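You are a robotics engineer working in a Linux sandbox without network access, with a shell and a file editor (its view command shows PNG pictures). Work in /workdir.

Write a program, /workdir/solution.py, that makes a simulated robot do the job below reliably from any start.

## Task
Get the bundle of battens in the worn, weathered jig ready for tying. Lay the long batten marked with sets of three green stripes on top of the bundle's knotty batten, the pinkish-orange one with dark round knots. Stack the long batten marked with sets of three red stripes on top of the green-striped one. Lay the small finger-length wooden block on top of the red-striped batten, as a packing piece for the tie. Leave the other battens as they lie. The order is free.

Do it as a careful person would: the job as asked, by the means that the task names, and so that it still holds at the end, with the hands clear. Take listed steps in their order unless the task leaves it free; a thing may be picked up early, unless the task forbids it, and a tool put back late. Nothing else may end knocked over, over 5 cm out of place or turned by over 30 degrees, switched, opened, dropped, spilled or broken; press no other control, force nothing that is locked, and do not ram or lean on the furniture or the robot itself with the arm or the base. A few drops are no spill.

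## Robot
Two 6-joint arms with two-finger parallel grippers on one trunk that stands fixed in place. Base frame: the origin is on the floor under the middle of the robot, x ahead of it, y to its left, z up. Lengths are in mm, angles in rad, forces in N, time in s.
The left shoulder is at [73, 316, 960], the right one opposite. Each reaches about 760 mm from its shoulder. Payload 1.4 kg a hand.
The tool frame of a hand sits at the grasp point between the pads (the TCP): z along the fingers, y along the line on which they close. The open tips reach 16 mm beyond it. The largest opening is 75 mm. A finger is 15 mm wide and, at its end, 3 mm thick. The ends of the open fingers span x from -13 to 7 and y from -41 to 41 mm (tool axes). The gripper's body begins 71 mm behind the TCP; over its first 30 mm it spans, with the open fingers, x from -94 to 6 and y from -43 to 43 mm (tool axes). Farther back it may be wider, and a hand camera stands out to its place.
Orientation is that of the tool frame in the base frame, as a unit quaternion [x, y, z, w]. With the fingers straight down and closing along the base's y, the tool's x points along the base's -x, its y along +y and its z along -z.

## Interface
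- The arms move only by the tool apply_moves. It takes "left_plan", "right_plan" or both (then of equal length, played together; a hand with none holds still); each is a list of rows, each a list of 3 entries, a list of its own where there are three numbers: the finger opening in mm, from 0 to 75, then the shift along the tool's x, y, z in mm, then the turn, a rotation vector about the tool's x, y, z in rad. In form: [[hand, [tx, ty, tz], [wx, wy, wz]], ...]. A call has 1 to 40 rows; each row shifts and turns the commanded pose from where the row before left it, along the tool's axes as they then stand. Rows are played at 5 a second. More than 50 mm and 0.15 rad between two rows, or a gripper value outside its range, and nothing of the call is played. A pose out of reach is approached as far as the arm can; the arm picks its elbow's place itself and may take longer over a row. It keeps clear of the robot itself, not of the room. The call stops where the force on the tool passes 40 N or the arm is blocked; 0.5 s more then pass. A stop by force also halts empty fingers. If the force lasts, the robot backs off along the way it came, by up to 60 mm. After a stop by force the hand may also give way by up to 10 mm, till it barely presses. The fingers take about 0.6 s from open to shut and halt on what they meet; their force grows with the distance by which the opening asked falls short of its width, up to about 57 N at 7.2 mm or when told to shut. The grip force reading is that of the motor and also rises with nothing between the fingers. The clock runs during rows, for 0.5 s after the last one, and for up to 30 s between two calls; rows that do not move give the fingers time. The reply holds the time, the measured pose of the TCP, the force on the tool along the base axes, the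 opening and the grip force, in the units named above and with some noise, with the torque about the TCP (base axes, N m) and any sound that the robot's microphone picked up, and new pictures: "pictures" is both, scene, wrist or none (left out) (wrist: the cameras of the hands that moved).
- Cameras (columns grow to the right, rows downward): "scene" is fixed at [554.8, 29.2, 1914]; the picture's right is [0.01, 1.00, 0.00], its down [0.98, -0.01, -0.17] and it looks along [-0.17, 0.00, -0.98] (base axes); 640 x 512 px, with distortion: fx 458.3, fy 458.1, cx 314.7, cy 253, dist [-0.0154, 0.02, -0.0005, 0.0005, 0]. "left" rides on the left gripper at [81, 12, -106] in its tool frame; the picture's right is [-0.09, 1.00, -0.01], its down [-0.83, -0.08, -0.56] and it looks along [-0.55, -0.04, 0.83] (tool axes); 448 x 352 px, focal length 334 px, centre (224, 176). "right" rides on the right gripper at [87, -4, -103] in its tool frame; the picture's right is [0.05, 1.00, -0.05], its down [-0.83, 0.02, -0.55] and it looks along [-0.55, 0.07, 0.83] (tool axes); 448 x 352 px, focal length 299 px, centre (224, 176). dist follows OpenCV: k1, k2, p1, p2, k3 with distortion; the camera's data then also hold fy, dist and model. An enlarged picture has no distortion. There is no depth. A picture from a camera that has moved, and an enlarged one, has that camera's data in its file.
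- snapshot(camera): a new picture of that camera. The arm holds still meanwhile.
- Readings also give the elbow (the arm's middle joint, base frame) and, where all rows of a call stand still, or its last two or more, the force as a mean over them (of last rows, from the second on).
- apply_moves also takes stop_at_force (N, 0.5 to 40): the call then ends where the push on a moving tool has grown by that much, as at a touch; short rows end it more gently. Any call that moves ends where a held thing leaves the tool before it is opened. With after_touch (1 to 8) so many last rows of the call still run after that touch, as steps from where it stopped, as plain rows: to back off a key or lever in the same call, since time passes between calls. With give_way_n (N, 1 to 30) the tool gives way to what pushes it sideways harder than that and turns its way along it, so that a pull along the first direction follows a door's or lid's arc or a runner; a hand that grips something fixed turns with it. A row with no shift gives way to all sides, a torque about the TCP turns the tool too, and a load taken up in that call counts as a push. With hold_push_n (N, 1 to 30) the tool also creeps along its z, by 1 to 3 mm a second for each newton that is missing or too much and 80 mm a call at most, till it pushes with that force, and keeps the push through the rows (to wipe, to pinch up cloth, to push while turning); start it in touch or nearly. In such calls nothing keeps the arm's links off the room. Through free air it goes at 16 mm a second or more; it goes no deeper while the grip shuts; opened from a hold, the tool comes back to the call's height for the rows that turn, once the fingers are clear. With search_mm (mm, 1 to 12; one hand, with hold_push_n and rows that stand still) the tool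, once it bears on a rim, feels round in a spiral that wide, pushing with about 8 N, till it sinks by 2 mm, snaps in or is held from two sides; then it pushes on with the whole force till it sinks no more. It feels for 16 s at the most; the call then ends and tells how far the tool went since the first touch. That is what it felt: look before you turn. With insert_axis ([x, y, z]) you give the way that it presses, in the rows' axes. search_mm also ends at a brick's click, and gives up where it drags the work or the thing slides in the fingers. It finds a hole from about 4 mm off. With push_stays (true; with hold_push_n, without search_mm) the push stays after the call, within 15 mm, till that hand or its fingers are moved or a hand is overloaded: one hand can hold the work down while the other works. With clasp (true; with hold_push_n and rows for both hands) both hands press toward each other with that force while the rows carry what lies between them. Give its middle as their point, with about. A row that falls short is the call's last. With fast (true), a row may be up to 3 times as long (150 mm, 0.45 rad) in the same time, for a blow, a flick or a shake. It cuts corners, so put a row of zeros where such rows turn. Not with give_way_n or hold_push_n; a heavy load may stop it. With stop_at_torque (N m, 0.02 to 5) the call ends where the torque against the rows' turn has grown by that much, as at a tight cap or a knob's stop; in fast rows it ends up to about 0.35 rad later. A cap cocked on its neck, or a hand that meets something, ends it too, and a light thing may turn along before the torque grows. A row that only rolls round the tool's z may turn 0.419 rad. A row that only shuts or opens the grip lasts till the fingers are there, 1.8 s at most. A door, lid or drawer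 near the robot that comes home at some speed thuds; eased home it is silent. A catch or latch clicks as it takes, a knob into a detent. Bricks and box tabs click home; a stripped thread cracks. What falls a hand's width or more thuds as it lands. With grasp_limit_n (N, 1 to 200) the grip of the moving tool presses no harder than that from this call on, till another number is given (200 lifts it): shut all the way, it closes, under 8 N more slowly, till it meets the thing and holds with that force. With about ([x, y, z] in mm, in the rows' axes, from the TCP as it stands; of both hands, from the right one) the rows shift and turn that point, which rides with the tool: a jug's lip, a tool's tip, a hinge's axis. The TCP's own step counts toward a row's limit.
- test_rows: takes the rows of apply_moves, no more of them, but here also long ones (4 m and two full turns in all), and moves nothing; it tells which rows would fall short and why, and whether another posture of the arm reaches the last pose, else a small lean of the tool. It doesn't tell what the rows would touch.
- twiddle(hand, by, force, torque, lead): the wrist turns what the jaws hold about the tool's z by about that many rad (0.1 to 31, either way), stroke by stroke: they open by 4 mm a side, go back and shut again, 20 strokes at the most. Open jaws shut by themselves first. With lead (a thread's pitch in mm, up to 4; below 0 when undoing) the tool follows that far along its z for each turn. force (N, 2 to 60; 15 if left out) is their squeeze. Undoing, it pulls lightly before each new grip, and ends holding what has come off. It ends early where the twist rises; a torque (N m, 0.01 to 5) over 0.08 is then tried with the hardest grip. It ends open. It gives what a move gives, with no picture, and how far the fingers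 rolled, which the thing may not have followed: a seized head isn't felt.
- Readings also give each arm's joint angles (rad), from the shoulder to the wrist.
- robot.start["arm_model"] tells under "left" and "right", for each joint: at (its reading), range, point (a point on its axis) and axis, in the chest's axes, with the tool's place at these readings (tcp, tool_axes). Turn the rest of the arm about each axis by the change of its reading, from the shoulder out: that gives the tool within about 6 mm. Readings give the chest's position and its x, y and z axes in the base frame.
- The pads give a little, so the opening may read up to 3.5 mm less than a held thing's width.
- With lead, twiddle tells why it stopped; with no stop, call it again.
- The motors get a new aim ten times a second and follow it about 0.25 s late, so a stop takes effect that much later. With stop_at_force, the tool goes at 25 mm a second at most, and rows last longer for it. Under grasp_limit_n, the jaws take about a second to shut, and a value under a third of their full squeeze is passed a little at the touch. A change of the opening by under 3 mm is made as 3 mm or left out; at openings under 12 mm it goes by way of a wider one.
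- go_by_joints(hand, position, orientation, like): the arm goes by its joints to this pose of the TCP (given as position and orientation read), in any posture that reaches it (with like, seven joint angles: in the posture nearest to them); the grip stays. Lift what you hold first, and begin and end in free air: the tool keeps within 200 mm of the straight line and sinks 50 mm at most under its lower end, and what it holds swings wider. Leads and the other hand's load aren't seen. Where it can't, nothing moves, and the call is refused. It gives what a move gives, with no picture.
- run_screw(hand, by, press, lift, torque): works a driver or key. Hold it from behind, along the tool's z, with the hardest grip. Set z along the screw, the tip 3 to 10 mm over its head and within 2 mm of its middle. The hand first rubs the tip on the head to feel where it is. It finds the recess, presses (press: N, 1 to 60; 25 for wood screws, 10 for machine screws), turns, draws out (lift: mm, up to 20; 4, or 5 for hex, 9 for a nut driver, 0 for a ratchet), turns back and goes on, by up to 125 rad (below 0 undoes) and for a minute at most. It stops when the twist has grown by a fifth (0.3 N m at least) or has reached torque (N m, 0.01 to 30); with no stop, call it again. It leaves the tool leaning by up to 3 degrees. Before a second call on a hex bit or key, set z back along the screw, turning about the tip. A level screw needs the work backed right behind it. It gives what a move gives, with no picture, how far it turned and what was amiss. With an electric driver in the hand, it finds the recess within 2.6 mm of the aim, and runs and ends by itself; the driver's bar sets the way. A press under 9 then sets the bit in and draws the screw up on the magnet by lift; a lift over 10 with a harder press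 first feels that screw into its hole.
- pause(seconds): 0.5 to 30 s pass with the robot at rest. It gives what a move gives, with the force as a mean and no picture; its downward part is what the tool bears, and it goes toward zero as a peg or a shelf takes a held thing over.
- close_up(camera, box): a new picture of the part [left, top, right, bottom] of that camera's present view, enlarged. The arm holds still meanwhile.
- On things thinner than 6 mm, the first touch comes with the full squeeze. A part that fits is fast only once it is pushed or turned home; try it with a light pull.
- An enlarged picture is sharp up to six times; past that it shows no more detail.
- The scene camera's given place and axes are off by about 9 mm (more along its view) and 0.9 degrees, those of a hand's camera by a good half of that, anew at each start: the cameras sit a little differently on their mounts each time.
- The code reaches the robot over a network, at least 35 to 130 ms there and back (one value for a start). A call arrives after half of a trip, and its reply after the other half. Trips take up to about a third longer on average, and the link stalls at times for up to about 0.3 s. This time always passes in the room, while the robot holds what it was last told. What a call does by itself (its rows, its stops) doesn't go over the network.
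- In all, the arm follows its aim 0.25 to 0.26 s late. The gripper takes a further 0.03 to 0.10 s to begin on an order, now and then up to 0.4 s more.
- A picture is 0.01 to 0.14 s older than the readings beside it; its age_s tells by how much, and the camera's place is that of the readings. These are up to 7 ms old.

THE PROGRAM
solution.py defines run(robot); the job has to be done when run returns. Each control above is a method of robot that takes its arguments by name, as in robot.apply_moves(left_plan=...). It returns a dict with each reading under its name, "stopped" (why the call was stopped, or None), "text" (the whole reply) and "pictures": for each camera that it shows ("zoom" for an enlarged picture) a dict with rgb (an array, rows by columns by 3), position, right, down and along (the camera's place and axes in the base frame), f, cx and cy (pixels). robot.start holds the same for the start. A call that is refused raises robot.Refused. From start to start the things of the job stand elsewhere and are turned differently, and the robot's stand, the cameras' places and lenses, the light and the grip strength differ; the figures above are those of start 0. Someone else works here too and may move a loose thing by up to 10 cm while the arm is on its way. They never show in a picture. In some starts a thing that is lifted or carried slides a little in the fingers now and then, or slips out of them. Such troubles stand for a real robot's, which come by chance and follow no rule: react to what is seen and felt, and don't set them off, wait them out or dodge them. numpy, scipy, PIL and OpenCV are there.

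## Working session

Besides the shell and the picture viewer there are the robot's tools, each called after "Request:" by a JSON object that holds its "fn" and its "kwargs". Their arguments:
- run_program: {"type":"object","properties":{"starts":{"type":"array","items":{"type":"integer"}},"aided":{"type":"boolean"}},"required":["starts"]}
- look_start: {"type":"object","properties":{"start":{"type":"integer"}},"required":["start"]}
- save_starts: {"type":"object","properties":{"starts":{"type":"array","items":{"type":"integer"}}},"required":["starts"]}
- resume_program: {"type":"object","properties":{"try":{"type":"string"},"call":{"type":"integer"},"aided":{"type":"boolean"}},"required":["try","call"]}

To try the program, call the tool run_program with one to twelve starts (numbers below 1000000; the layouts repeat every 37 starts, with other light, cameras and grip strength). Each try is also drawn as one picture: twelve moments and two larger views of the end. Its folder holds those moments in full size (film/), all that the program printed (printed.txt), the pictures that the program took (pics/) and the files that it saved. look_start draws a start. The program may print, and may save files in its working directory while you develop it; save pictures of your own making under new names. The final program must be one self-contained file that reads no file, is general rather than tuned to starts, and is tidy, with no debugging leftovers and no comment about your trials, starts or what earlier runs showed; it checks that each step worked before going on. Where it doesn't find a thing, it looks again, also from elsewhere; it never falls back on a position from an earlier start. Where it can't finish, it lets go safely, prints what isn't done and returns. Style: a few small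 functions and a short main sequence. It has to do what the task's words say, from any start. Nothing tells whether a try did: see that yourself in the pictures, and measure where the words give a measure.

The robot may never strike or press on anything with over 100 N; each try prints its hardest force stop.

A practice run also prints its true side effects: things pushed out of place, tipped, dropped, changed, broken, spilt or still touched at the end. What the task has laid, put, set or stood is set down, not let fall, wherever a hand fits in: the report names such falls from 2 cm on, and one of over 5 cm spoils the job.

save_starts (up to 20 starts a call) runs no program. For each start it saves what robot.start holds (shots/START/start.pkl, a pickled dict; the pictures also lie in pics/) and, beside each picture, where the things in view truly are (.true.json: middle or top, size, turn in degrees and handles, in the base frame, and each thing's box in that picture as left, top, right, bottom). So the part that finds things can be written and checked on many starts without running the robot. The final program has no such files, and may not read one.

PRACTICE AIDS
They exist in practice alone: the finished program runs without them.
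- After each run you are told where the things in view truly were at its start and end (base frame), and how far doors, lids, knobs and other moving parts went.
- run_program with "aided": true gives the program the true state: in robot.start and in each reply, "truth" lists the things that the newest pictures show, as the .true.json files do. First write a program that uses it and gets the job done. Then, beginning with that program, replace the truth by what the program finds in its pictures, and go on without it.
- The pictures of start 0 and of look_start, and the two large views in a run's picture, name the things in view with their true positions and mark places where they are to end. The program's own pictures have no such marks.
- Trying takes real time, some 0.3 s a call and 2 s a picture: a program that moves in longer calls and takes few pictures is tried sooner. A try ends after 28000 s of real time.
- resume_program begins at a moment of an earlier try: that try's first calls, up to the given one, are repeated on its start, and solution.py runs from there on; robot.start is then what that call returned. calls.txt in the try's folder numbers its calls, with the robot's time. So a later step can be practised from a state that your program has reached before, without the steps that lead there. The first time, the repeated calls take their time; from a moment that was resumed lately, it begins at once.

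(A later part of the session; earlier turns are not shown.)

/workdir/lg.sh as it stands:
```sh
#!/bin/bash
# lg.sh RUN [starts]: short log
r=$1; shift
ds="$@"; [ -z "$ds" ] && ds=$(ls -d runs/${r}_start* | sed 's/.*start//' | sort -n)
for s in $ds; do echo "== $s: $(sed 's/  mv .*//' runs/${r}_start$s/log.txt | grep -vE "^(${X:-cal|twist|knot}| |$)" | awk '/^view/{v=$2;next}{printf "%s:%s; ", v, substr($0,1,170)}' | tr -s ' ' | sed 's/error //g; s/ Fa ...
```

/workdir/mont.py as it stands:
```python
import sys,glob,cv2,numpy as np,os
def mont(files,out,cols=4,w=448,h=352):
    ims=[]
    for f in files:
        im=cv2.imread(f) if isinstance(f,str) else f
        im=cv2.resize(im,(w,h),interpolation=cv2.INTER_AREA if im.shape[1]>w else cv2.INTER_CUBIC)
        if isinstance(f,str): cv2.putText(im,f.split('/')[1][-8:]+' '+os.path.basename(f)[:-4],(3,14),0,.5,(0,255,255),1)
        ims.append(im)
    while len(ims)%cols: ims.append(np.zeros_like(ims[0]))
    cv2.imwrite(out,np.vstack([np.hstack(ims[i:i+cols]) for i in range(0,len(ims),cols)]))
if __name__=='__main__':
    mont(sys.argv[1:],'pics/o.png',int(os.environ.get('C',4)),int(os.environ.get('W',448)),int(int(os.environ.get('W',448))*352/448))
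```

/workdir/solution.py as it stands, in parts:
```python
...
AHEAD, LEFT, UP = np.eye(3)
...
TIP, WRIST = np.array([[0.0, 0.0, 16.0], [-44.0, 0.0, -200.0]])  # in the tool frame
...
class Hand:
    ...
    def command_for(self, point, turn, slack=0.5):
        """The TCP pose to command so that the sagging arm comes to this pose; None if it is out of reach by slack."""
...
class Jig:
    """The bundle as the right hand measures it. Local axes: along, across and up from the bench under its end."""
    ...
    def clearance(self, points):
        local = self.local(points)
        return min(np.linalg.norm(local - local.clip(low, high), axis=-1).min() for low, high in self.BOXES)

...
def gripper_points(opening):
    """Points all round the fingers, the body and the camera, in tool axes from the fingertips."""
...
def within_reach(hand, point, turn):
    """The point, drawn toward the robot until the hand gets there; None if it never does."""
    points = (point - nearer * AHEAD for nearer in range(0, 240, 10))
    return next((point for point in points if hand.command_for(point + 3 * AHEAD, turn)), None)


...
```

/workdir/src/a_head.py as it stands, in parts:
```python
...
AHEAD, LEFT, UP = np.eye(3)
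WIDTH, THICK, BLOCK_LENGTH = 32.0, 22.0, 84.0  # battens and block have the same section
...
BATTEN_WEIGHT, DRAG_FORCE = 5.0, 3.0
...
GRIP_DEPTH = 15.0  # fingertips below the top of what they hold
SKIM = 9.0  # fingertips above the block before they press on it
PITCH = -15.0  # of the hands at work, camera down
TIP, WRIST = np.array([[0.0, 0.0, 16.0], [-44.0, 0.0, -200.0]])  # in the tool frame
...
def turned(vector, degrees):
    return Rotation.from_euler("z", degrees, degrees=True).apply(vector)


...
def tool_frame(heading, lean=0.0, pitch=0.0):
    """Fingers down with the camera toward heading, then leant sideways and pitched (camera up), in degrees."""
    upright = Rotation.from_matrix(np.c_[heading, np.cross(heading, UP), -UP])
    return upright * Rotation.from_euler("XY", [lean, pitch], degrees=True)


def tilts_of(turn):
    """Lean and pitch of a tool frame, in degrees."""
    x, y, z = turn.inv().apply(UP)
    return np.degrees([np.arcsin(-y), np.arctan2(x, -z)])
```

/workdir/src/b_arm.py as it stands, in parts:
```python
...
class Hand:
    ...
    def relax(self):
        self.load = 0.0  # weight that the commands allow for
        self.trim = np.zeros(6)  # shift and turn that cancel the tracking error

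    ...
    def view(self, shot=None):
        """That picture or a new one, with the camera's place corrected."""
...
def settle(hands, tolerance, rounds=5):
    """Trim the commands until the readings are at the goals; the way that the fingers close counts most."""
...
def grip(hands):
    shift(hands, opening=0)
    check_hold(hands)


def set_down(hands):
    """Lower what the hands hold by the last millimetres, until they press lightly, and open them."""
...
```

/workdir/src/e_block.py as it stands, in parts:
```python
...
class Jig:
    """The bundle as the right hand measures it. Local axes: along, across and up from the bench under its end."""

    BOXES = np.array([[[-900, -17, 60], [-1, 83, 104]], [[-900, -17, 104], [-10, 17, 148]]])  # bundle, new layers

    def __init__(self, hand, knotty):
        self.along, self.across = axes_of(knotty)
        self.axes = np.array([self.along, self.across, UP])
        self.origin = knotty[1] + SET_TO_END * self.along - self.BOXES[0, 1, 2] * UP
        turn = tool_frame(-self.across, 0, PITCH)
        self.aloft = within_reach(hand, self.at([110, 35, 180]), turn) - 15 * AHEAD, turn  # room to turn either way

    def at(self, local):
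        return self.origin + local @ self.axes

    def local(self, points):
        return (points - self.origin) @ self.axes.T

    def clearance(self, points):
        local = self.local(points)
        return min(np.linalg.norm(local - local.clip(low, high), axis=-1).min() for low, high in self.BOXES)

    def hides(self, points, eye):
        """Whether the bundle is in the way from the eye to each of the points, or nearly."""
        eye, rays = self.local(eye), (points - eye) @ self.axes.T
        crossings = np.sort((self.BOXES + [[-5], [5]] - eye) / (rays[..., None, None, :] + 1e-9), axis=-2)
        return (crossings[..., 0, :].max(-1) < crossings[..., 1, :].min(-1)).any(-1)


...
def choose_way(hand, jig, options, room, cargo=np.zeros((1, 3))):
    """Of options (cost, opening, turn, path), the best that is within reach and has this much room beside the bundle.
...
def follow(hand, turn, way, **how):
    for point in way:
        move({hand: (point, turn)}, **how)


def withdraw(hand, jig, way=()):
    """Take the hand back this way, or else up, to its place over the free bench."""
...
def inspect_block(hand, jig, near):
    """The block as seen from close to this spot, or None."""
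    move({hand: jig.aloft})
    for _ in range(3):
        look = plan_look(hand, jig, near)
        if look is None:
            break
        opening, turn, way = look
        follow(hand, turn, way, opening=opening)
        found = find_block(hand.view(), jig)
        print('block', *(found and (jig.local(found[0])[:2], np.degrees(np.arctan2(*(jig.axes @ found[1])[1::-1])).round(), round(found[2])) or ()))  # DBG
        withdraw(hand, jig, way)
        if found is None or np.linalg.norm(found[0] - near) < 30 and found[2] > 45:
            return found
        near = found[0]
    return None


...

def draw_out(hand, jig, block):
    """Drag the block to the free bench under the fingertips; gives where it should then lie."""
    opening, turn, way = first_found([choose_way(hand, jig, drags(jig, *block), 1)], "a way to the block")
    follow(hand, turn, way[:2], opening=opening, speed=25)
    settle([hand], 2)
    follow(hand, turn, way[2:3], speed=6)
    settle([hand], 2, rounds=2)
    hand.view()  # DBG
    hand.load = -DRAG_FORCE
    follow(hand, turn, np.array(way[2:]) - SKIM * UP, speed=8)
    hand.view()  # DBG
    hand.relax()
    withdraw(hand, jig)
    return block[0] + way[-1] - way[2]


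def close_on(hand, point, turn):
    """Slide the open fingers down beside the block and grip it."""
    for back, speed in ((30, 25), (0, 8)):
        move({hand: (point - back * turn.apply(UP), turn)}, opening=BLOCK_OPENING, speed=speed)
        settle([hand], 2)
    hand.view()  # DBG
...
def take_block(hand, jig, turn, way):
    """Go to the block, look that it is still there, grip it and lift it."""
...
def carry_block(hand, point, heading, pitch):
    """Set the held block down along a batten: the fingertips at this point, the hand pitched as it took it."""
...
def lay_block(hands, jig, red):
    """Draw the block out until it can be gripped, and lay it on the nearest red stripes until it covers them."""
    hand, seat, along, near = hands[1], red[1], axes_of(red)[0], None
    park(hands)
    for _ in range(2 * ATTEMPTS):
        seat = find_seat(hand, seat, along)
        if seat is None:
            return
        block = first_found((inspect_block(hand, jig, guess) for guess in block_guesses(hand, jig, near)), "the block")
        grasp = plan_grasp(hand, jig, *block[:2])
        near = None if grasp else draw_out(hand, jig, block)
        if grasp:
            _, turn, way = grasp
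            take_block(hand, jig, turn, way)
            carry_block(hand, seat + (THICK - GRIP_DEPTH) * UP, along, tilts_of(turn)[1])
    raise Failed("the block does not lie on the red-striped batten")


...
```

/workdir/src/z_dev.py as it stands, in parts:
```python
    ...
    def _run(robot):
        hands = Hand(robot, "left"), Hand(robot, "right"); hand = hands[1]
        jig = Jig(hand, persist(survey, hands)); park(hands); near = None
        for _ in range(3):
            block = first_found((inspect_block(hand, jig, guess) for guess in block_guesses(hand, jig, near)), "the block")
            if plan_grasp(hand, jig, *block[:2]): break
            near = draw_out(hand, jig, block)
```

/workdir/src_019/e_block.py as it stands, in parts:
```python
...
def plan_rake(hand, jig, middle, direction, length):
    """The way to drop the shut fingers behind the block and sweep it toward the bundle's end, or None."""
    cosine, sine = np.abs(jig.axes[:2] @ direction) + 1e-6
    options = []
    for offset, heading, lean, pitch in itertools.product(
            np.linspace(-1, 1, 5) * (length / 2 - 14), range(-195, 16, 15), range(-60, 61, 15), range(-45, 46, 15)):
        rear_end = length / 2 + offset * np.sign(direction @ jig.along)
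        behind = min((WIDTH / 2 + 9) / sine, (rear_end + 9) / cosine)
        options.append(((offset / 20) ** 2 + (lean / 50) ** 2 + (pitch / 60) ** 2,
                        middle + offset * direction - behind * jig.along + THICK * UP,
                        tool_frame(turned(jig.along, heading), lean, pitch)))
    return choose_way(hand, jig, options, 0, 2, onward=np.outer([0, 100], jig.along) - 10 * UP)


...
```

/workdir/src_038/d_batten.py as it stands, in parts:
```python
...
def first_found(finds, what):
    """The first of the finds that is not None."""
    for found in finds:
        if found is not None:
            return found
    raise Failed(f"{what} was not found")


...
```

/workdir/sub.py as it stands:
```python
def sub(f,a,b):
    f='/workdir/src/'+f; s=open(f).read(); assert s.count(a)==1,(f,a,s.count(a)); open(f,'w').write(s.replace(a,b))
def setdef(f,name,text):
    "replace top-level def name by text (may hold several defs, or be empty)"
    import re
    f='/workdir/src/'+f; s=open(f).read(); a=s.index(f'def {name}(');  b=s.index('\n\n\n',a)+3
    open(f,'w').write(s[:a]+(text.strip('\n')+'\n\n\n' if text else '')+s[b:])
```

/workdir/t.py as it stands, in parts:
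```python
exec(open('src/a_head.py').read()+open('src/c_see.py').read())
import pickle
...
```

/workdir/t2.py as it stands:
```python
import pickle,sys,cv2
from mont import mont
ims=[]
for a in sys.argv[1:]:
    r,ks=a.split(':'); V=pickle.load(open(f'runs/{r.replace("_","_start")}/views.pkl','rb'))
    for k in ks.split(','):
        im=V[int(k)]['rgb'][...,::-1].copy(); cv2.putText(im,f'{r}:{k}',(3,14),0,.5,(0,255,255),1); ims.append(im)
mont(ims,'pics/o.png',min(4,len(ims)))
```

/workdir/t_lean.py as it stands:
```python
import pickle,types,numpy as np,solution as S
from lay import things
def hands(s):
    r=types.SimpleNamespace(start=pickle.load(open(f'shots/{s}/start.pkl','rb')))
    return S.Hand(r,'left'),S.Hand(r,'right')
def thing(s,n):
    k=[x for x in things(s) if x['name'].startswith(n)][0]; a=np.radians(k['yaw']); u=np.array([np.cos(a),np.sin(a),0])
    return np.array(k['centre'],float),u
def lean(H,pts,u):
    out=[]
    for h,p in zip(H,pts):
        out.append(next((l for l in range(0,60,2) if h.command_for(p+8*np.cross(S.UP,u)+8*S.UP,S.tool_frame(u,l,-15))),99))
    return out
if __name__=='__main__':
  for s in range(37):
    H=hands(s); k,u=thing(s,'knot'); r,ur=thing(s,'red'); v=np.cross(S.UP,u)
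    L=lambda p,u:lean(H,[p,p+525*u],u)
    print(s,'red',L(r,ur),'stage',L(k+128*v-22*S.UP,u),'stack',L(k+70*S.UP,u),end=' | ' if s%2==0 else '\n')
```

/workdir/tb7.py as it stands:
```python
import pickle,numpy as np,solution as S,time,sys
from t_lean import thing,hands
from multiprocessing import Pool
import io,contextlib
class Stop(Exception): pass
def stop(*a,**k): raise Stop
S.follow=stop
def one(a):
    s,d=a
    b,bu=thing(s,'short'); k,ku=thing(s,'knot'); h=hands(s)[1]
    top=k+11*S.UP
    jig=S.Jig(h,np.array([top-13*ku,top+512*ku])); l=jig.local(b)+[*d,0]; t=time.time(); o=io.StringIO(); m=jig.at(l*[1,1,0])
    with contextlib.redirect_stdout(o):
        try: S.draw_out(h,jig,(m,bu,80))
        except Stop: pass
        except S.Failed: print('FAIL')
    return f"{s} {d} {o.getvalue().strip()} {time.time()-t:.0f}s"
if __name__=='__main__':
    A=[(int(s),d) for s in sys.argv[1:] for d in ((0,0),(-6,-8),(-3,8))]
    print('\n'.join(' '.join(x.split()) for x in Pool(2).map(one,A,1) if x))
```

```bash
cd /workdir && cat > ed.py <<'EOF'
from sub import *
setdef('e_block.py','drags','''
def way_out(jig, point):
    """A level path from a point by the block, out past the bundle's end and on to the free bench."""
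    u, v, height = jig.local(point)
    return jig.at([[u, v, height], [max(u, 30), v, height], FREE_SPOT + height * UP])


def pinches(jig, middle, direction, length):
    """Options that take the block by an end, both fingers past its corners by a bite, and pull it out."""
    for end, skew, lean, pitch in itertools.product((1, -1), range(-36, 37, 6), (-10, 0, 10), (26, 32, 38, 42)):
        inward = turned(-end * direction, skew)
        corner = middle + end * length / 2 * direction + abs(skew) / 4 * inward - skew / 3 * np.cross(UP, inward)
        turn = tool_frame(inward, lean, pitch)
        for bite in range(11, 33, 3):
            path = way_out(jig, corner + bite * inward + abs(lean) / 5 * UP) + np.outer([8, 15, 15], UP)
            yield ((32 - bite) / 8) ** 2 + (skew / 28) ** 2 + (lean / 12) ** 2, 75, turn, path


def strokes(jig, middle, direction, length):
    """Options for the shut fingertips: drag the block out by its top, or else push it some way by its far end."""
    outward = direction * np.sign(direction @ jig.along)
    drags = {abs(k) - k / 4: way_out(jig, middle + k * (length / 2 - 18) * outward - 3 * jig.along) for k in (-1, 0, 1)}
    push = middle + np.outer([-length / 2 - 14, 46 - length / 2], outward) - 4 * UP
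    for heading, lean, pitch in itertools.product(range(-210, 31, 15), range(-60, 61, 12), range(-30, 31, 15)):
        turn, tilt = tool_frame(turned(jig.along, heading), lean, pitch), (lean / 40) ** 2 + (pitch / 40) ** 2
        if tilt < 1:  # only the very tips have enough grip
            yield from ((cost + tilt, 0, turn, path + (THICK + SKIM) * UP) for cost, path in drags.items())
        if jig.local(middle)[1] > FREE_SPOT[1]:
            yield 9 + tilt / 2, 0, turn, np.vstack([push, jig.at(FREE_SPOT + 30 * UP)]) + (THICK + SKIM) * UP
''')
setdef('e_block.py','draw_out','''
def draw_out(hand, jig, block):
    """Pull, drag or push the block toward the free bench."""
    options = itertools.chain(pinches(jig, *block), strokes(jig, *block))
    opening, turn, way = first_found([choose_way(hand, jig, options, 0)], "a way to the block")
    follow(hand, turn, way[:2], opening=opening, speed=25)
    follow(hand, turn, way[2:3], speed=6)
    settle([hand], 2, rounds=1)  # the hand may be touching the bundle, which it must not push
    hand.view()  # DBG
    if opening:
        grip([hand])
        print('pinched', hand.gap)  # DBG
        follow(hand, turn, way[3:], speed=10)
        set_down([hand])
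    else:
        hand.load = -DRAG_FORCE
        follow(hand, turn, np.array(way[2:]) - SKIM * UP, speed=8)
        hand.relax()
    hand.view()  # DBG
    withdraw(hand, jig)
''')
sub('e_block.py','''        near = None if grasp else draw_out(hand, jig, block)
        if grasp:
            _, turn, way = grasp
            take_block(hand, jig, turn, way)
            carry_block(hand, seat + (THICK - GRIP_DEPTH) * UP, along, tilts_of(turn)[1])
''','''        near = None if grasp else jig.at(FREE_SPOT)
        if grasp:
            _, turn, way = grasp
            take_block(hand, jig, turn, way)
            carry_block(hand, seat + (THICK - GRIP_DEPTH) * UP, along, tilts_of(turn)[1])
        else:
            draw_out(hand, jig, block)
''')
sub('a_head.py','PITCH = -15.0','FREE_SPOT = np.array([115.0, 30.0, 0.0])  # on the bench beyond the bundle, in the jig\'s axes\nPITCH = -15.0')
sub('z_dev.py','near = draw_out(hand, jig, block)','draw_out(hand, jig, block); near = jig.at(FREE_SPOT)')
sub('z_dev.py','range(3)','range(4)')
EOF
python ed.py; ./build.sh; sed -i 's/for d in ((0,0),(-6,-8),(-3,8))/for d in ((0,0),(-3,-6),(-3,4))/' tb7.py; time OMP_NUM_THREADS=1 timeout 550 python tb7.py 42 5 14 31 105 6 22 34 35 18 29
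```

```text
978 solution.py
42 (0, 0) FAIL 10s
42 (-3, -6) FAIL 9s
42 (-3, 4) FAIL 10s
5 (0, 0) way0 [153. -68.] 4.4 9 50 [-38. 98. 31.] hlp [-90. -36. -0.] low 66.0 3s
5 (-3, -6) way0 [156. -62.] 6.4 3 50 [-41. 92. 31.] hlp [-90. -36. -0.] low 66.0 4s
5 (-3, 4) way0 [156. -72.] 3.1 13 50 [-41. 102. 31.] hlp [-90. -36. -0.] low 66.0 3s
14 (0, 0) way75 [154. -8.] 8.1 1 50 [-39. 38. 8.] hlp [179. 0. 42.] low 31.0 1s
14 (-3, -6) way75 [151. -3.] 8.5 1 50 [-36. 33. 8.] hlp [173. 0. 42.] low 31.0 1s
14 (-3, 4) way75 [154. -12.] 9.0 1 50 [-39. 42. 8.] hlp [179. 0. 42.] low 31.0 1s
31 (0, 0) FAIL 4s
31 (-3, -6) FAIL 3s
31 (-3, 4) FAIL 4s
105 (0, 0) FAIL 4s
105 (-3, -6) FAIL 3s
105 (-3, 4) FAIL 4s
6 (0, 0) way75 [126. 0.] 1.4 16 25 [-11. 30. 10.] hlp [-173. 10. 38.] low 32.0 1s
6 (-3, -6) way75 [129. 6.] 2.1 14 25 [-14. 24. 10.] hlp [-173. 10. 38.] low 32.0 1s
6 (-3, 4) way75 [129. -4.] 2.1 14 25 [-14. 34. 10.] hlp [-173. 10. 38.] low 32.0 1s
22 (0, 0) way0 [163. 64.] 0.5 17 25 [-48. -34. 31.] hlp [165. -24. 15.] low 68.0 1s
22 (-3, -6) way0 [166. 70.] 0.4 17 50 [-51. -40. 31.] hlp [15. 24. -0.] low 71.0 1s
22 (-3, 4) way0 [166. 60.] 0.8 22 75 [-51. -30. 31.] hlp [-180. -36. -0.] low 66.0 1s
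34 (0, 0) way0 [79. 43.] 0.1 28 0 [ 36. -13. 31.] hlp [-150. -12. -0.] low 74.0 1s
34 (-3, -6) way0 [82. 49.] 0.1 26 0 [ 33. -19. 31.] hlp [-165. -12. -0.] low 74.0 1s
34 (-3, 4) way0 [82. 39.] 0.1 20 0 [33. -9. 31.] hlp [150. 12. -0.] low 74.0 1s
35 (0, 0) way0 [176. 51.] 2.3 14 75 [-61. -21. 31.] hlp [-180. -36. -0.] low 66.0 1s
35 (-3, -6) way0 [179. 57.] 1.6 19 75 [-64. -27. 31.] hlp [-180. -36. -0.] low 66.0 1s
35 (-3, 4) way0 [179. 47.] 3.6 10 100 [-64. -17. 31.] hlp [-180. -36. -0.] low 66.0 1s
18 (0, 0) way0 [199. 65.] 0.8 27 75 [-84. -35. 31.] hlp [-180. -36. 0.] low 66.0 1s
18 (-3, -6) way0 [202. 71.] 0.4 19 100 [-87. -41. 31.] hlp [15. 24. -0.] low 71.0 1s
18 (-3, 4) way0 [202. 61.] 0.8 24 100 [-87. -31. 31.] hlp [-180. -36. 0.] low 66.0 1s
29 (0, 0) way75 [ 91. -71.] 0.0 17 25 [ 24. 101. 8.] hlp [144. -0. 38.] low 40.0 1s
29 (-3, -6) way75 [ 94. -65.] 0.0 17 25 [21. 95. 8.] hlp [144. -0. 42.] low 31.0 1s
29 (-3, 4) way75 [ 94. -75.] 0.0 17 25 [ 21. 105. 8.] hlp [144. -0. 42.] low 31.0 1s
real	0m38.330s
user	1m14.487s
sys	0m0.230s
```

```bash
cd /workdir && cat > tb10.py <<'EOF'
import numpy as np,solution as S,sys,itertools,collections
from solution import *
from t_lean import thing,hands
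def why(s,d,kind,top=8):
    b,bu=thing(s,'short'); k,ku=thing(s,'knot'); hand=hands(s)[1]
    t=k+11*UP; jig=Jig(hand,np.array([t-13*ku,t+512*ku])); l=jig.local(b)+[*d,0]; m=jig.at(l*[1,1,0])
    print(s,l.round(), 'aloft', jig.local(jig.aloft[0]).round()); R=collections.defaultdict(list)
    for cost,opening,turn,path in kind(jig,m,bu,80):
        shape=turn.apply(gripper_points(opening)); c=jig.clearance(path[0]+shape)
        d=f"{cost:.1f} c{c:.0f} {jig.local(path[0]).round()} {(Rotation.from_matrix(jig.axes) * turn * Rotation.from_euler('x', np.pi)).as_euler('ZXY', degrees=True).round() * [1, 1, -1]}"
        if c<=0: continue
        if shape[:,2].min()<=-18: R['floor'].append(d); continue
        back=path[0]-45*turn.apply(UP)
        if not hand.command_for(path[0]+3*AHEAD,turn):
            w=within_reach(hand,path[0],turn); R['reach0'].append(d+f" {None if w is None else (path[0]-w)[0]}"); continue
        if not hand.command_for(back+3*AHEAD,turn):
            w=within_reach(hand,back,turn); R['reachback'].append(d+f" {None if w is None else (back-w)[0]}"); continue
        way=[within_reach(hand,p,turn) for p in path]
        if any(p is None for p in way): R['none'].append(d); continue
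        if np.linalg.norm(way[-1]-path[-1])>55: R['end'].append(d+f" {np.linalg.norm(way[-1]-path[-1]):.0f}"); continue
        cl=[round(jig.clearance(np.linspace(a,b,8)[:,None]+shape)) for a,b in zip(way,way[1:])]
        R['slide' if min(cl)<=0 else 'ok'].append(d+str(cl))
    for k,v in R.items():
        print(' ',k,len(v)); [print('     ',x) for x in sorted(v,key=lambda x:float(x.split()[0]))[:top]]
if __name__=='__main__': why(int(sys.argv[1]),(0,0),getattr(S,sys.argv[2]),int(sys.argv[3]) if len(sys.argv)>3 else 6)
EOF
OMP_NUM_THREADS=1 python tb10.py 31 pinches; OMP_NUM_THREADS=1 python tb10.py 42 strokes
```

```text
31 [-57.  77.  11.] aloft [109.  20. 180.]
  floor 145
      0.7 c2 [-51.  82.  10.] [-144.  -10.   42.]
      0.7 c1 [-51.  82.  10.] [-144.   10.   42.]
      0.7 c4 [-51.  80.  10.] [-138.  -10.   42.]
      0.7 c3 [-51.  80.  10.] [-138.   10.   42.]
      0.8 c4 [-48.  83.  10.] [-144.  -10.   42.]
      0.8 c2 [-48.  83.  10.] [-144.   10.   42.]
  reachback 1
      8.0 c1 [-42.  89.   8.] [-174.   -0.   42.] 20.0
  slide 1
      8.3 c0 [-40.  89.  10.] [-168.  -10.   38.][0, 38]
  reach0 469
      0.0 c1 [-53.  82.   8.] [-150.    0.   42.] 90.0
      0.0 c1 [-51.  82.   8.] [-144.   -0.   42.] 110.0
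      0.0 c1 [-51.  80.   8.] [-138.    0.   42.] 130.0
      0.1 c3 [-48.  83.   8.] [-144.   -0.   42.] 110.0
      0.2 c1 [-50.  84.   8.] [-150.    0.   42.] 90.0
      0.2 c2 [-49.  82.   8.] [-138.    0.   42.] 130.0
42 [-25.  78.  11.] aloft [110.  20. 180.]
  reach0 681
      0.6 c0 [-28.  78.  31.] [-120.    0.   30.] 140.0
      0.6 c2 [-28.  78.  31.] [-105.   -0.   30.] 160.0
      0.6 c4 [-28.  78.  31.] [-90.  -0.  30.] 170.0
      0.6 c2 [-28.  78.  31.] [-75.  -0.  30.] 170.0
      0.6 c0 [-28.  78.  31.] [-60.   0.  30.] 160.0
      0.7 c2 [-28.  78.  31.] [-120.   12.   30.] 170.0
  floor 20
      10.4 c24 [-48. 127.  27.] [150.  60.  30.]
      10.4 c38 [-48. 127.  27.] [165.  60.  30.]
      10.4 c51 [-48. 127.  27.] [-180.   60.   30.]
      10.4 c52 [-48. 127.  27.] [-165.   60.   30.]
      10.4 c51 [-48. 127.  27.] [-150.   60.   30.]
      10.4 c16 [-48. 127.  27.] [-135.  -60.   30.]
  reachback 4
      9.0 c9 [-48. 127.  27.] [165.  -0.  -0.] 10.0
      9.1 c5 [-48. 127.  27.] [-30.  -0. -15.] 10.0
      9.7 c9 [-48. 127.  27.] [-60. -36. -30.] 10.0
      10.1 c5 [-48. 127.  27.] [-105.  -60.    0.] 10.0
  slide 8
      9.1 c5 [-48. 127.  27.] [-45.   0. -15.][0, 0]
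      9.3 c2 [-48. 127.  27.] [-150.  -24.   15.][0, 0]
      9.3 c3 [-48. 127.  27.] [-45. -12. -30.][0, 0]
      9.5 c4 [-48. 127.  27.] [-165.  -24.   30.][0, 0]
      9.5 c5 [-48. 127.  27.] [-60. -24. -30.][0, 0]
      10.0 c5 [-48. 127.  27.] [-75. -48. -30.][0, 0]
```

```bash
cd /workdir && rm -rf src_040 && cp -r src src_040 && cat > ed.py <<'EOF'
from sub import *
setdef('e_block.py','way_out','')
setdef('e_block.py','pinches','')
setdef('e_block.py','strokes','''
def drags(jig, middle, direction, length):
    """Options that bring the shut fingertips over the block's top, out past the bundle, and on to the free bench."""
    aside = np.cross(UP, direction)
    behind = -5 * np.sign(aside @ jig.along) * aside  # pressed ahead of its middle, the block would roll over
    for offset in (14 - length / 2, 0, length / 2 - 14):
        u, v, _ = jig.local(middle + offset * direction + behind)
        path = jig.at([[u, v, 0], [max(u, 40), v, 0], FREE_SPOT]) + (THICK + SKIM) * UP
        for heading, lean, pitch in itertools.product(range(-210, 31, 15), range(-60, 61, 12), range(-30, 31, 10)):
            turn = tool_frame(turned(jig.along, heading), lean, pitch)
            cost = (lean / 40) ** 2 + (pitch / 40) ** 2 + abs(offset) / 20
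            yield cost, 0, turn, path
            yield cost + 2, 0, turn, path[:2]
''')
setdef('e_block.py','draw_out','''
def draw_out(hand, jig, block):
    """Drag the block toward the free bench under the fingertips."""
    opening, turn, way = first_found([choose_way(hand, jig, drags(jig, *block), 0)], "a way to the block")
    follow(hand, turn, way[:2], opening=opening, speed=25)
    follow(hand, turn, way[2:3], speed=6)
    settle([hand], 2, rounds=2)
    hand.view()  # DBG
    hand.load = -DRAG_FORCE
    follow(hand, turn, np.array(way[2:]) - SKIM * UP, speed=8)
    hand.view()  # DBG
    hand.relax()
    follow(hand, turn, way[-1:])
    withdraw(hand, jig)
''')
EOF
python ed.py; ./build.sh;  time OMP_NUM_THREADS=1 timeout 550 python tb7.py 42 5 14 31 105 6 29
```

```text
956 solution.py
42 (0, 0) way0 [134. -22.] 6.8 8 25 [-19. 52. 31.] hlp [-75. -60. -30.] low 46.0 7s
42 (-3, -6) way0 [137. -16.] 7.6 6 25 [-22. 46. 31.] hlp [-75. -60. -30.] low 46.0 6s
42 (-3, 4) way0 [159. -73.] 7.4 2 50 [-44. 103. 31.] hlp [-105. -48. -0.] low 59.0 9s
5 (0, 0) way0 [156. -69.] 3.9 10 50 [-41. 99. 31.] hlp [-90. -36. -0.] low 66.0 4s
5 (-3, -6) way0 [159. -63.] 5.9 4 50 [-44. 93. 31.] hlp [-90. -36. -0.] low 66.0 5s
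5 (-3, 4) way0 [159. -73.] 3.7 11 50 [-44. 103. 31.] hlp [-90. -36. -0.] low 66.0 4s
14 (0, 0) way0 [136. -40.] 7.1 5 25 [-21. 30. 31.] hlp [-90. -60. -0.] low 51.0 1s
14 (-3, -6) way0 [139. -34.] 7.9 3 25 [-24. 24. 31.] hlp [-90. -60. -0.] low 51.0 1s
14 (-3, 4) way0 [139. -44.] 7.9 3 25 [-24. 34. 31.] hlp [-90. -60. -0.] low 51.0 1s
31 (0, 0) FAIL 10s
31 (-3, -6) FAIL 8s
31 (-3, 4) way0 [157. -70.] 8.0 0 50 [-42. 100. 31.] hlp [-105. -48. -0.] low 59.0 10s
105 (0, 0) FAIL 10s
105 (-3, -6) FAIL 7s
105 (-3, 4) way0 [157. -70.] 8.0 0 50 [-42. 100. 31.] hlp [-105. -48. -0.] low 59.0 10s
6 (0, 0) way0 [111. 5.] 2.3 15 0 [ 4. 25. 31.] hlp [-90. -36. -0.] low 66.0 1s
6 (-3, -6) way0 [114. 11.] 2.7 16 0 [ 1. 19. 31.] hlp [-105. -48. -0.] low 59.0 1s
6 (-3, 4) way0 [114. 1.] 2.7 16 0 [ 1. 29. 31.] hlp [-105. -48. -0.] low 59.0 1s
29 (0, 0) way0 [101. -71.] 0.1 17 0 [ 14. 101. 31.] hlp [-180. 0. 10.] low 74.0 1s
29 (-3, -6) way0 [104. -65.] 0.1 16 25 [11. 95. 31.] hlp [-150. -0. 10.] low 74.0 1s
29 (-3, 4) way0 [104. -75.] 0.1 16 0 [ 11. 105. 31.] hlp [-180. 0. 10.] low 74.0 1s
real	0m50.494s
user	1m38.662s
sys	0m0.186s
```

```bash
cd /workdir && sed -i 's/if c<=0: continue/if c<=-1: continue/' tb10.py && cat > t.py <<'EOF'
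import numpy as np,solution as S,itertools
from solution import *
from t_lean import thing,hands
for s in (31,):
    b,bu=thing(s,'short'); k,ku=thing(s,'knot'); hand=hands(s)[1]
    t=k+11*UP; jig=Jig(hand,np.array([t-13*ku,t+512*ku]))
    p=jig.at([-38.5,96,31]); print(p)
    R=[]
    for h,l,pi in itertools.product(range(-210,31,10),range(-66,67,6),range(-30,31,10)):
        turn=tool_frame(turned(jig.along,h),l,pi); sh=turn.apply(gripper_points(0)); c=jig.clearance(p+sh)
        if c>0 and sh[:,2].min()>-18:
            w=p+turn.apply(WRIST-TIP); d=np.linalg.norm(w-[73,-316,960]); R.append((round(d),h,l,pi,round(c),turn))
    R.sort(key=lambda r:r[0])
    for r in R[:25]: print(r[:5], bool(hand.command_for(p+3*AHEAD,r[5])), bool(hand.command_for(p+3*AHEAD-45*r[5].apply(UP),r[5])))
print(hand.model['range'])
EOF
OMP_NUM_THREADS=1 python t.py
```

```text
[ 553.5 -173.8  807. ]
(501, -140, -48, 30, 0) True True
(506, -70, -66, -30, 0) True True
(508, -210, 36, 30, 0) False False
(508, -140, -42, 30, 0) True True
(511, -100, -54, 0, 0) True True
(511, -100, -48, 0, 0) True True
(512, -100, -60, 0, 1) True True
(512, -100, -42, 0, 0) True True
(515, -100, -66, 0, 1) True False
(516, -140, -36, 30, 0) True False
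(518, -110, -66, 10, 2) True False
(518, -110, -60, 10, 3) True False
(518, -110, -54, 10, 3) True False
(519, -190, 18, 30, 2) False False
(520, -110, -48, 10, 2) False False
(521, -210, 42, 30, 2) False False
(522, -120, -60, 20, 4) False False
(523, -200, 30, 30, 2) False False
(523, -110, -42, 10, 2) False False
(524, -120, -54, 20, 4) False False
(525, -200, 24, 20, 0) False False
(527, -70, -54, -20, 1) False False
(528, -180, 12, 30, 3) False False
(528, -120, -48, 20, 4) False False
(529, -190, 18, 20, 3) False False
[[-2.6  3. ]
 [-1.5  2.1]
 [ 0.   0. ]
 [ 0.   3.1]
 [-1.5  1.5]
 [ 0.   3.1]
 [-2.1  2.1]]
```

```bash
cd /workdir && cat > ed.py <<'EOF'
from sub import *
sub('e_block.py','for offset in (14 - length / 2, 0, length / 2 - 14):','for offset in np.array([-1, -0.75, 0, 0.75, 1]) * (length / 2 - 8):')
sub('e_block.py','abs(offset) / 20','(offset / 20) ** 2')
sub('e_block.py','behind = -5 *','behind = -6 *')
sub('e_block.py','[[-900, -17, 60], [-1, 83, 104]]','[[-900, -17, 60], [-3, 82, 104]]')
EOF
python ed.py; ./build.sh;  time OMP_NUM_THREADS=1 timeout 550 python tb7.py 42 14 31 35
```

```text
956 solution.py
42 (0, 0) way0 [136. -24.] 6.9 8 0 [-21. 54. 31.] hlp [-75. -60. -30.] low 46.0 13s
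42 (-3, -6) way0 [139. -18.] 7.6 6 25 [-24. 48. 31.] hlp [-75. -60. -30.] low 46.0 11s
42 (-3, 4) way0 [162. -79.] 6.5 5 75 [-47. 109. 31.] hlp [-180. 0. 10.] low 74.0 13s
14 (0, 0) way0 [132. -36.] 6.8 10 0 [-17. 26. 31.] hlp [-90. -60. -0.] low 51.0 2s
14 (-3, -6) way0 [135. -30.] 7.4 8 0 [-20. 20. 31.] hlp [-90. -60. -0.] low 51.0 2s
14 (-3, 4) way0 [135. -40.] 7.4 8 0 [-20. 30. 31.] hlp [-90. -60. -0.] low 51.0 2s
31 (0, 0) way0 [150. -71.] 8.1 4 25 [-35. 101. 31.] hlp [-105. -48. -0.] low 59.0 15s
31 (-3, -6) FAIL 14s
31 (-3, 4) way0 [153. -75.] 7.0 7 25 [-38. 105. 31.] hlp [-105. -48. -0.] low 59.0 15s
35 (0, 0) way0 [176. 56.] 2.2 19 75 [-61. -26. 31.] hlp [-180. -36. -0.] low 66.0 2s
35 (-3, -6) way0 [179. 62.] 2.0 17 25 [-64. -32. 31.] hlp [165. -24. 20.] low 67.0 2s
35 (-3, 4) way0 [179. 52.] 2.4 15 75 [-64. -22. 31.] hlp [-180. -36. -0.] low 66.0 2s
real	0m48.122s
user	1m30.686s
sys	0m0.133s
```

Request:
{"fn": "run_program", "kwargs": {"starts": [42,5,88,105]}}

```text
start 42: the program ran to its end; ended at 259 s after 166 calls; force stops 0; side effects: none; picture: runs/041_start42/film.png
truly, at the start (base frame, mm): green-marked batten middle [546.0, 392.0, 883.0], turned -90.0 degrees; knotty batten middle [478.0, 379.0, 861.0], turned -91.0 degrees; red-marked batten middle [606.0, 383.0, 839.0], turned -90.0 degrees; short batten end middle [545.0, -254.0, 779.0], turned 24.0 degrees; wooden batten middle [478.0, 383.0, 839.0], turned -91.0 degrees; wooden batten middle [511.0, 382.0, 861.0], turned -91.0 degrees; wooden batten middle [511.0, 379.0, 839.0], turned -91.0 degrees; wooden batten middle [543.0, 393.0, 861.0], turned -91.0 degrees; wooden batten middle [543.0, 375.0, 839.0], turned -91.0 degrees
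truly, at the end (base frame, mm): green-marked batten middle [546.0, 392.0, 883.0], turned -90.0 degrees; knotty batten middle [478.0, 379.0, 861.0], turned -91.0 degrees; red-marked batten middle [606.0, 383.0, 839.0], turned -90.0 degrees; short batten end middle [544.0, -263.0, 779.0], turned 28.0 degrees; wooden batten middle [478.0, 383.0, 839.0], turned -91.0 degrees; wooden batten middle [511.0, 382.0, 861.0], turned -91.0 degrees; wooden batten middle [511.0, 379.0, 839.0], turned -91.0 degrees; wooden batten middle [543.0, 393.0, 861.0], turned -91.0 degrees; wooden batten middle [543.0, 375.0, 839.0], turned -91.0 degrees

start 5: the program ran to its end; ended at 209 s after 147 calls; force stops 0; side effects: none; picture: runs/041_start5/film.png
truly, at the start (base frame, mm): green-marked batten middle [496.0, 392.0, 894.0], turned -90.0 degrees; knotty batten middle [428.0, 379.0, 872.0], turned -91.0 degrees; red-marked batten middle [556.0, 383.0, 850.0], turned -90.0 degrees; short batten end middle [495.0, -254.0, 790.0], turned 24.0 degrees; wooden batten middle [428.0, 383.0, 850.0], turned -91.0 degrees; wooden batten middle [461.0, 382.0, 872.0], turned -91.0 degrees; wooden batten middle [461.0, 379.0, 850.0], turned -91.0 degrees; wooden batten middle [493.0, 393.0, 872.0], turned -91.0 degrees; wooden batten middle [493.0, 375.0, 850.0], turned -91.0 degrees
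truly, at the end (base frame, mm): green-marked batten middle [496.0, 392.0, 894.0], turned -90.0 degrees; knotty batten middle [428.0, 379.0, 872.0], turned -91.0 degrees; red-marked batten middle [556.0, 383.0, 850.0], turned -90.0 degrees; short batten end middle [472.0, -371.0, 790.0], turned 32.0 degrees; wooden batten middle [428.0, 383.0, 850.0], turned -91.0 degrees; wooden batten middle [461.0, 382.0, 872.0], turned -91.0 degrees; wooden batten middle [461.0, 379.0, 850.0], turned -91.0 degrees; wooden batten middle [493.0, 393.0, 872.0], turned -91.0 degrees; wooden batten middle [493.0, 375.0, 850.0], turned -91.0 degrees

start 88: the program ran to its end; ended at 248 s after 167 calls; force stops 0; side effects: none; picture: runs/041_start88/film.png
truly, at the start (base frame, mm): green-marked batten middle [505.0, 460.0, 883.0], turned -89.0 degrees; knotty batten middle [436.0, 446.0, 861.0], turned -90.0 degrees; red-marked batten middle [585.0, 493.0, 839.0], turned -87.0 degrees; short batten end middle [486.0, -172.0, 779.0], turned 53.0 degrees; wooden batten middle [436.0, 450.0, 839.0], turned -90.0 degrees; wooden batten middle [469.0, 450.0, 861.0], turned -90.0 degrees; wooden batten middle [469.0, 447.0, 839.0], turned -90.0 degrees; wooden batten middle [502.0, 461.0, 861.0], turned -90.0 degrees; wooden batten middle [502.0, 443.0, 839.0], turned -90.0 degrees
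truly, at the end (base frame, mm): green-marked batten middle [505.0, 460.0, 883.0], turned -89.0 degrees; knotty batten middle [436.0, 446.0, 861.0], turned -90.0 degrees; red-marked batten middle [585.0, 493.0, 839.0], turned -87.0 degrees; short batten end middle [486.0, -172.0, 779.0], turned 53.0 degrees; wooden batten middle [436.0, 450.0, 839.0], turned -90.0 degrees; wooden batten middle [469.0, 450.0, 861.0], turned -90.0 degrees; wooden batten middle [469.0, 447.0, 839.0], turned -90.0 degrees; wooden batten middle [502.0, 461.0, 861.0], turned -90.0 degrees; wooden batten middle [502.0, 443.0, 839.0], turned -90.0 degrees

start 105: the program ran to its end; ended at 290 s after 164 calls; force stops 0; side effects: none; picture: runs/041_start105/film.png
truly, at the start (base frame, mm): green-marked batten middle [471.0, 453.0, 889.0], turned -85.0 degrees; knotty batten middle [404.0, 434.0, 867.0], turned -85.0 degrees; red-marked batten middle [569.0, 537.0, 845.0], turned -82.0 degrees; short batten end middle [533.0, -157.0, 785.0], turned -49.0 degrees; wooden batten middle [404.0, 438.0, 845.0], turned -85.0 degrees; wooden batten middle [437.0, 440.0, 867.0], turned -85.0 degrees; wooden batten middle [468.0, 454.0, 867.0], turned -85.0 degrees; wooden batten middle [470.0, 436.0, 845.0], turned -85.0 degrees
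truly, at the end (base frame, mm): green-marked batten middle [471.0, 453.0, 889.0], turned -85.0 degrees; knotty batten middle [404.0, 434.0, 867.0], turned -85.0 degrees; red-marked batten middle [569.0, 537.0, 845.0], turned -82.0 degrees; short batten end middle [533.0, -157.0, 785.0], turned -49.0 degrees; wooden batten middle [404.0, 438.0, 845.0], turned -85.0 degrees; wooden batten middle [437.0, 440.0, 867.0], turned -85.0 degrees; wooden batten middle [437.0, 437.0, 845.0], turned -85.0 degrees; wooden batten middle [468.0, 454.0, 867.0], turned -85.0 degrees; wooden batten middle [470.0, 436.0, 845.0], turned -85.0 degrees
```

```bash
cd /workdir && X='cal|knot|gaps|twist|error|way75' N=1200 ./lg.sh 041
```

```text
== 5: 33:block [-22.9 68.2] 115.0 80; 34:block [-22. 68.9] 114.0 81; 34:way0 [132. -24.] 6.2 10 0 [-18. 44. 31.] hlp [-75. -60. -30.] low 46.0; 37:block [-14.5 63.5] 117.0 81; 38:block [-15.3 68.3] 118.0 81; 38:way0 [124. -34.] 4.2 15 0 [-9. 44. 31.] hlp [-105. -60. 0.] low 51.0; 41:block [-4.9 62.1] 123.0 80; 42:block [-6.5 66.8] 122.0 82; 42:way0 [113. -23.] 2.7 15 0 [ 2. 43. 31.] hlp [-90. -36. -0.] low 66.0; 45:block [92.3 45. ] 121.0 82; 45:way58.0 [0. 0.] 0.5 15 0 [92. 45. 7.] hlp [-59. 0. -15.] low 49.0; 
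== 42: 34:block [-26.5 72.7] 113.0 82; 34:way0 [138. -38.] 7.4 7 25 [-22. 48. 31.] hlp [-75. -60. -30.] low 46.0; 37:block [-17.9 69.3] 117.0 80; 38:block [-21.8 72.1] 117.0 81; 38:way0 [131. -37.] 5.9 11 0 [-16. 47. 31.] hlp [-75. -60. -30.] low 46.0; 41:block [-17.6 69.7] 117.0 80; 42:block [-20.8 72.2] 116.0 81; 42:way0 [131. -38.] 5.7 12 0 [-16. 48. 31.] hlp [-75. -60. -30.] low 46.0; 45:block [-14.6 69.2] 117.0 80; 46:block [-19.3 72.1] 117.0 82; 46:way0 [129. -37.] 5.3 13 0 [-14. 47. 31.] hlp [-75. -60. -30.] low 46.0; 
== 88: 33:block [-43. 49.1] 139.0 80; 34:block [-40.3 49.4] 141.0 79; 34:way0 [135. -15.] 7.2 8 0 [-20. 25. 31.] hlp [-90. -60. -0.] low 51.0; 37:block [-24. 39.1] 143.0 49; 38:block [-38.4 49. ] 141.0 78; 38:way0 [133. -15.] 6.9 9 0 [-18. 25. 31.] hlp [-90. -60. -0.] low 51.0; 41:block [-24.6 40.3] 142.0 51; 42:block [-38.6 49.1] 141.0 78; 42:way0 [133. -15.] 6.9 9 0 [-18. 25. 31.] hlp [-90. -60. -0.] low 51.0; 45:block [-24.5 39.8] 143.0 51; 46:block [-37.9 49.7] 140.0 78; 46:way0 [134. -15.] 6.9 9 0 [-18. 25. 31.] hlp [-90. -60. -0.] low 51.0; 
== 105: 34:block [-56.6 77.2] 35.0 74; 34:way0 [151. -69.] 8.4 2 25 [-36. 99. 31.] hlp [-105. -48. -0.] low 59.0; 37:block [-32.5 85.5] 45.0 24; 38:block [-58.3 77.2] 34.0 74; 38:way0 [153. -69.] 8.5 1 50 [-38. 99. 31.] hlp [-105. -48. -0.] low 59.0; 41:block [-33.5 84.5] 45.0 25; 42:block [-60.7 75.6] 34.0 79; 42:way0 [153. -68.] 9.0 1 50 [-38. 98. 31.] hlp [-105. -48. -0.] low 59.0; 45:block [-32.5 87. ] 124.0 27; 46:block [-57.5 77.2] 36.0 75; 46:way0 [152. -69.] 8.3 2 25 [-37. 99. 31.] hlp [-105. -48. -0.] low 59.0; 
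```

```bash
cd /workdir && for s in 42 88 105; do grep "draw_out" runs/041_start$s/log.txt | head -9 | cut -c1-150 | sed 's/r\[.*t\[/t[/'; echo; done; python t2.py 041_42:35,39 041_88:35,39 041_105:35,39 041_5:39,43
```

```text
  mv follow<draw_out<_run | r [ 507. -320.  817.] e[-0.4  0.5  2. ] t[0. 0. 0.] ln60 g0.0
  mv follow<draw_out<_run | r [ 507. -295.  817.] e[-2.5 -1.5 -7.6] t[0. 0. 0.] ln60 g0.0
  mv follow<draw_out<_run | r [ 520. -257.  798.] e[-1.1 -1.8 -4.6] t[0. 0. 0.] ln60 g0.0
  mv shift<settle<draw_out | r [ 520. -257.  798.] e[-1.6 -0.8 -4.3] t[1. 1. 3.] ln60 g0.0
  mv shift<settle<draw_out | r [ 520. -257.  798.] e[-1.5  0.2 -3.4] t[2. 2. 6.] ln60 g0.0
  mv follow<draw_out<_run | r [ 520. -257.  789.] e[ 0.6 -1.6  3.4] t[2. 2. 6.] ln60 g0.0
  mv follow<draw_out<_run | r [ 520. -320.  789.] e[-0.9  1.  -3.9] t[2. 2. 6.] ln60 g0.0
  mv follow<draw_out<_run | r [ 481. -394.  789.] e[ 1.4 -0.7 -4.9] t[2. 2. 6.] ln60 g0.0
  mv follow<draw_out<_run | r [ 481. -394.  798.] e[-2.1  2.  -5.3] t[0. 0. 0.] ln60 g0.0

  mv follow<draw_out<_run | r [ 452. -232.  822.] e[-1.6  0.8  2.1] t[0. 0. 0.] ln60 g0.0
  mv follow<draw_out<_run | r [ 452. -232.  822.] e[-1.6  0.8  2.2] t[0. 0. 0.] ln60 g0.0
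  mv follow<draw_out<_run | r [ 452. -193.  800.] e[-0.4 -2.8 -1. ] t[0. 0. 0.] ln60 g0.0
  mv shift<settle<draw_out | r [ 452. -193.  800.] e[-1.1  0.5  0.9] t[0. 2. 1.] ln60 g0.0
  mv follow<draw_out<_run | r [ 452. -193.  791.] e[0.3 0.4 1.8] t[0. 2. 1.] ln60 g0.0
  mv follow<draw_out<_run | r [ 451. -253.  791.] e[-0.7  0.4 -8.3] t[0. 2. 1.] ln60 g0.0
  mv follow<draw_out<_run | r [ 435. -328.  791.] e[ 0.9 -1.1 -9.5] t[0. 2. 1.] ln60 g0.0
  mv follow<draw_out<_run | r [ 435. -328.  800.] e[-4.6  1.6 -9.2] t[0. 0. 0.] ln60 g0.0
  mv rise<withdraw<draw_out | r [ 435. -334.  803.] e[-3.3  2.6 -5.4] t[0. 0. 0.] ln60 g0.0

  mv follow<draw_out<_run | r [ 553. -232.  834.] e[ 3.  -0.4  3.7] t[0. 0. 0.] ln48 g0.0
  mv follow<draw_out<_run | r [ 551. -207.  834.] e[ 0.1 -1.9 -8.1] t[0. 0. 0.] ln48 g0.0
  mv follow<draw_out<_run | r [ 556. -174.  804.] e[ 3.  -3.6  6.6] t[0. 0. 0.] ln48 g0.0
  mv shift<settle<draw_out | r [ 556. -174.  804.] e[ 0.5 -0.2  1.1] t[-2.  3. -5.] ln48 g0.0
  mv follow<draw_out<_run | r [ 556. -174.  795.] e[ 2.2 -0.7  1.8] t[-2.  3. -5.] ln48 g0.0
  mv follow<draw_out<_run | r [ 563. -250.  795.] e[ -2.    0.3 -12.6] t[-2.  3. -5.] ln48 g0.0
  mv follow<draw_out<_run | r [ 502. -331.  795.] e[  2.1   5.3 -17.8] t[-2.  3. -5.] ln48 g0.0
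  mv follow<draw_out<_run | r [ 502. -331.  804.] e[ 1.7  1.3 -6.9] t[0. 0. 0.] ln48 g0.0
  mv rise<withdraw<draw_out | r [ 497. -360.  831.] e[2.4 2.9 1.1] t[0. 0. 0.] ln48 g0.0
```

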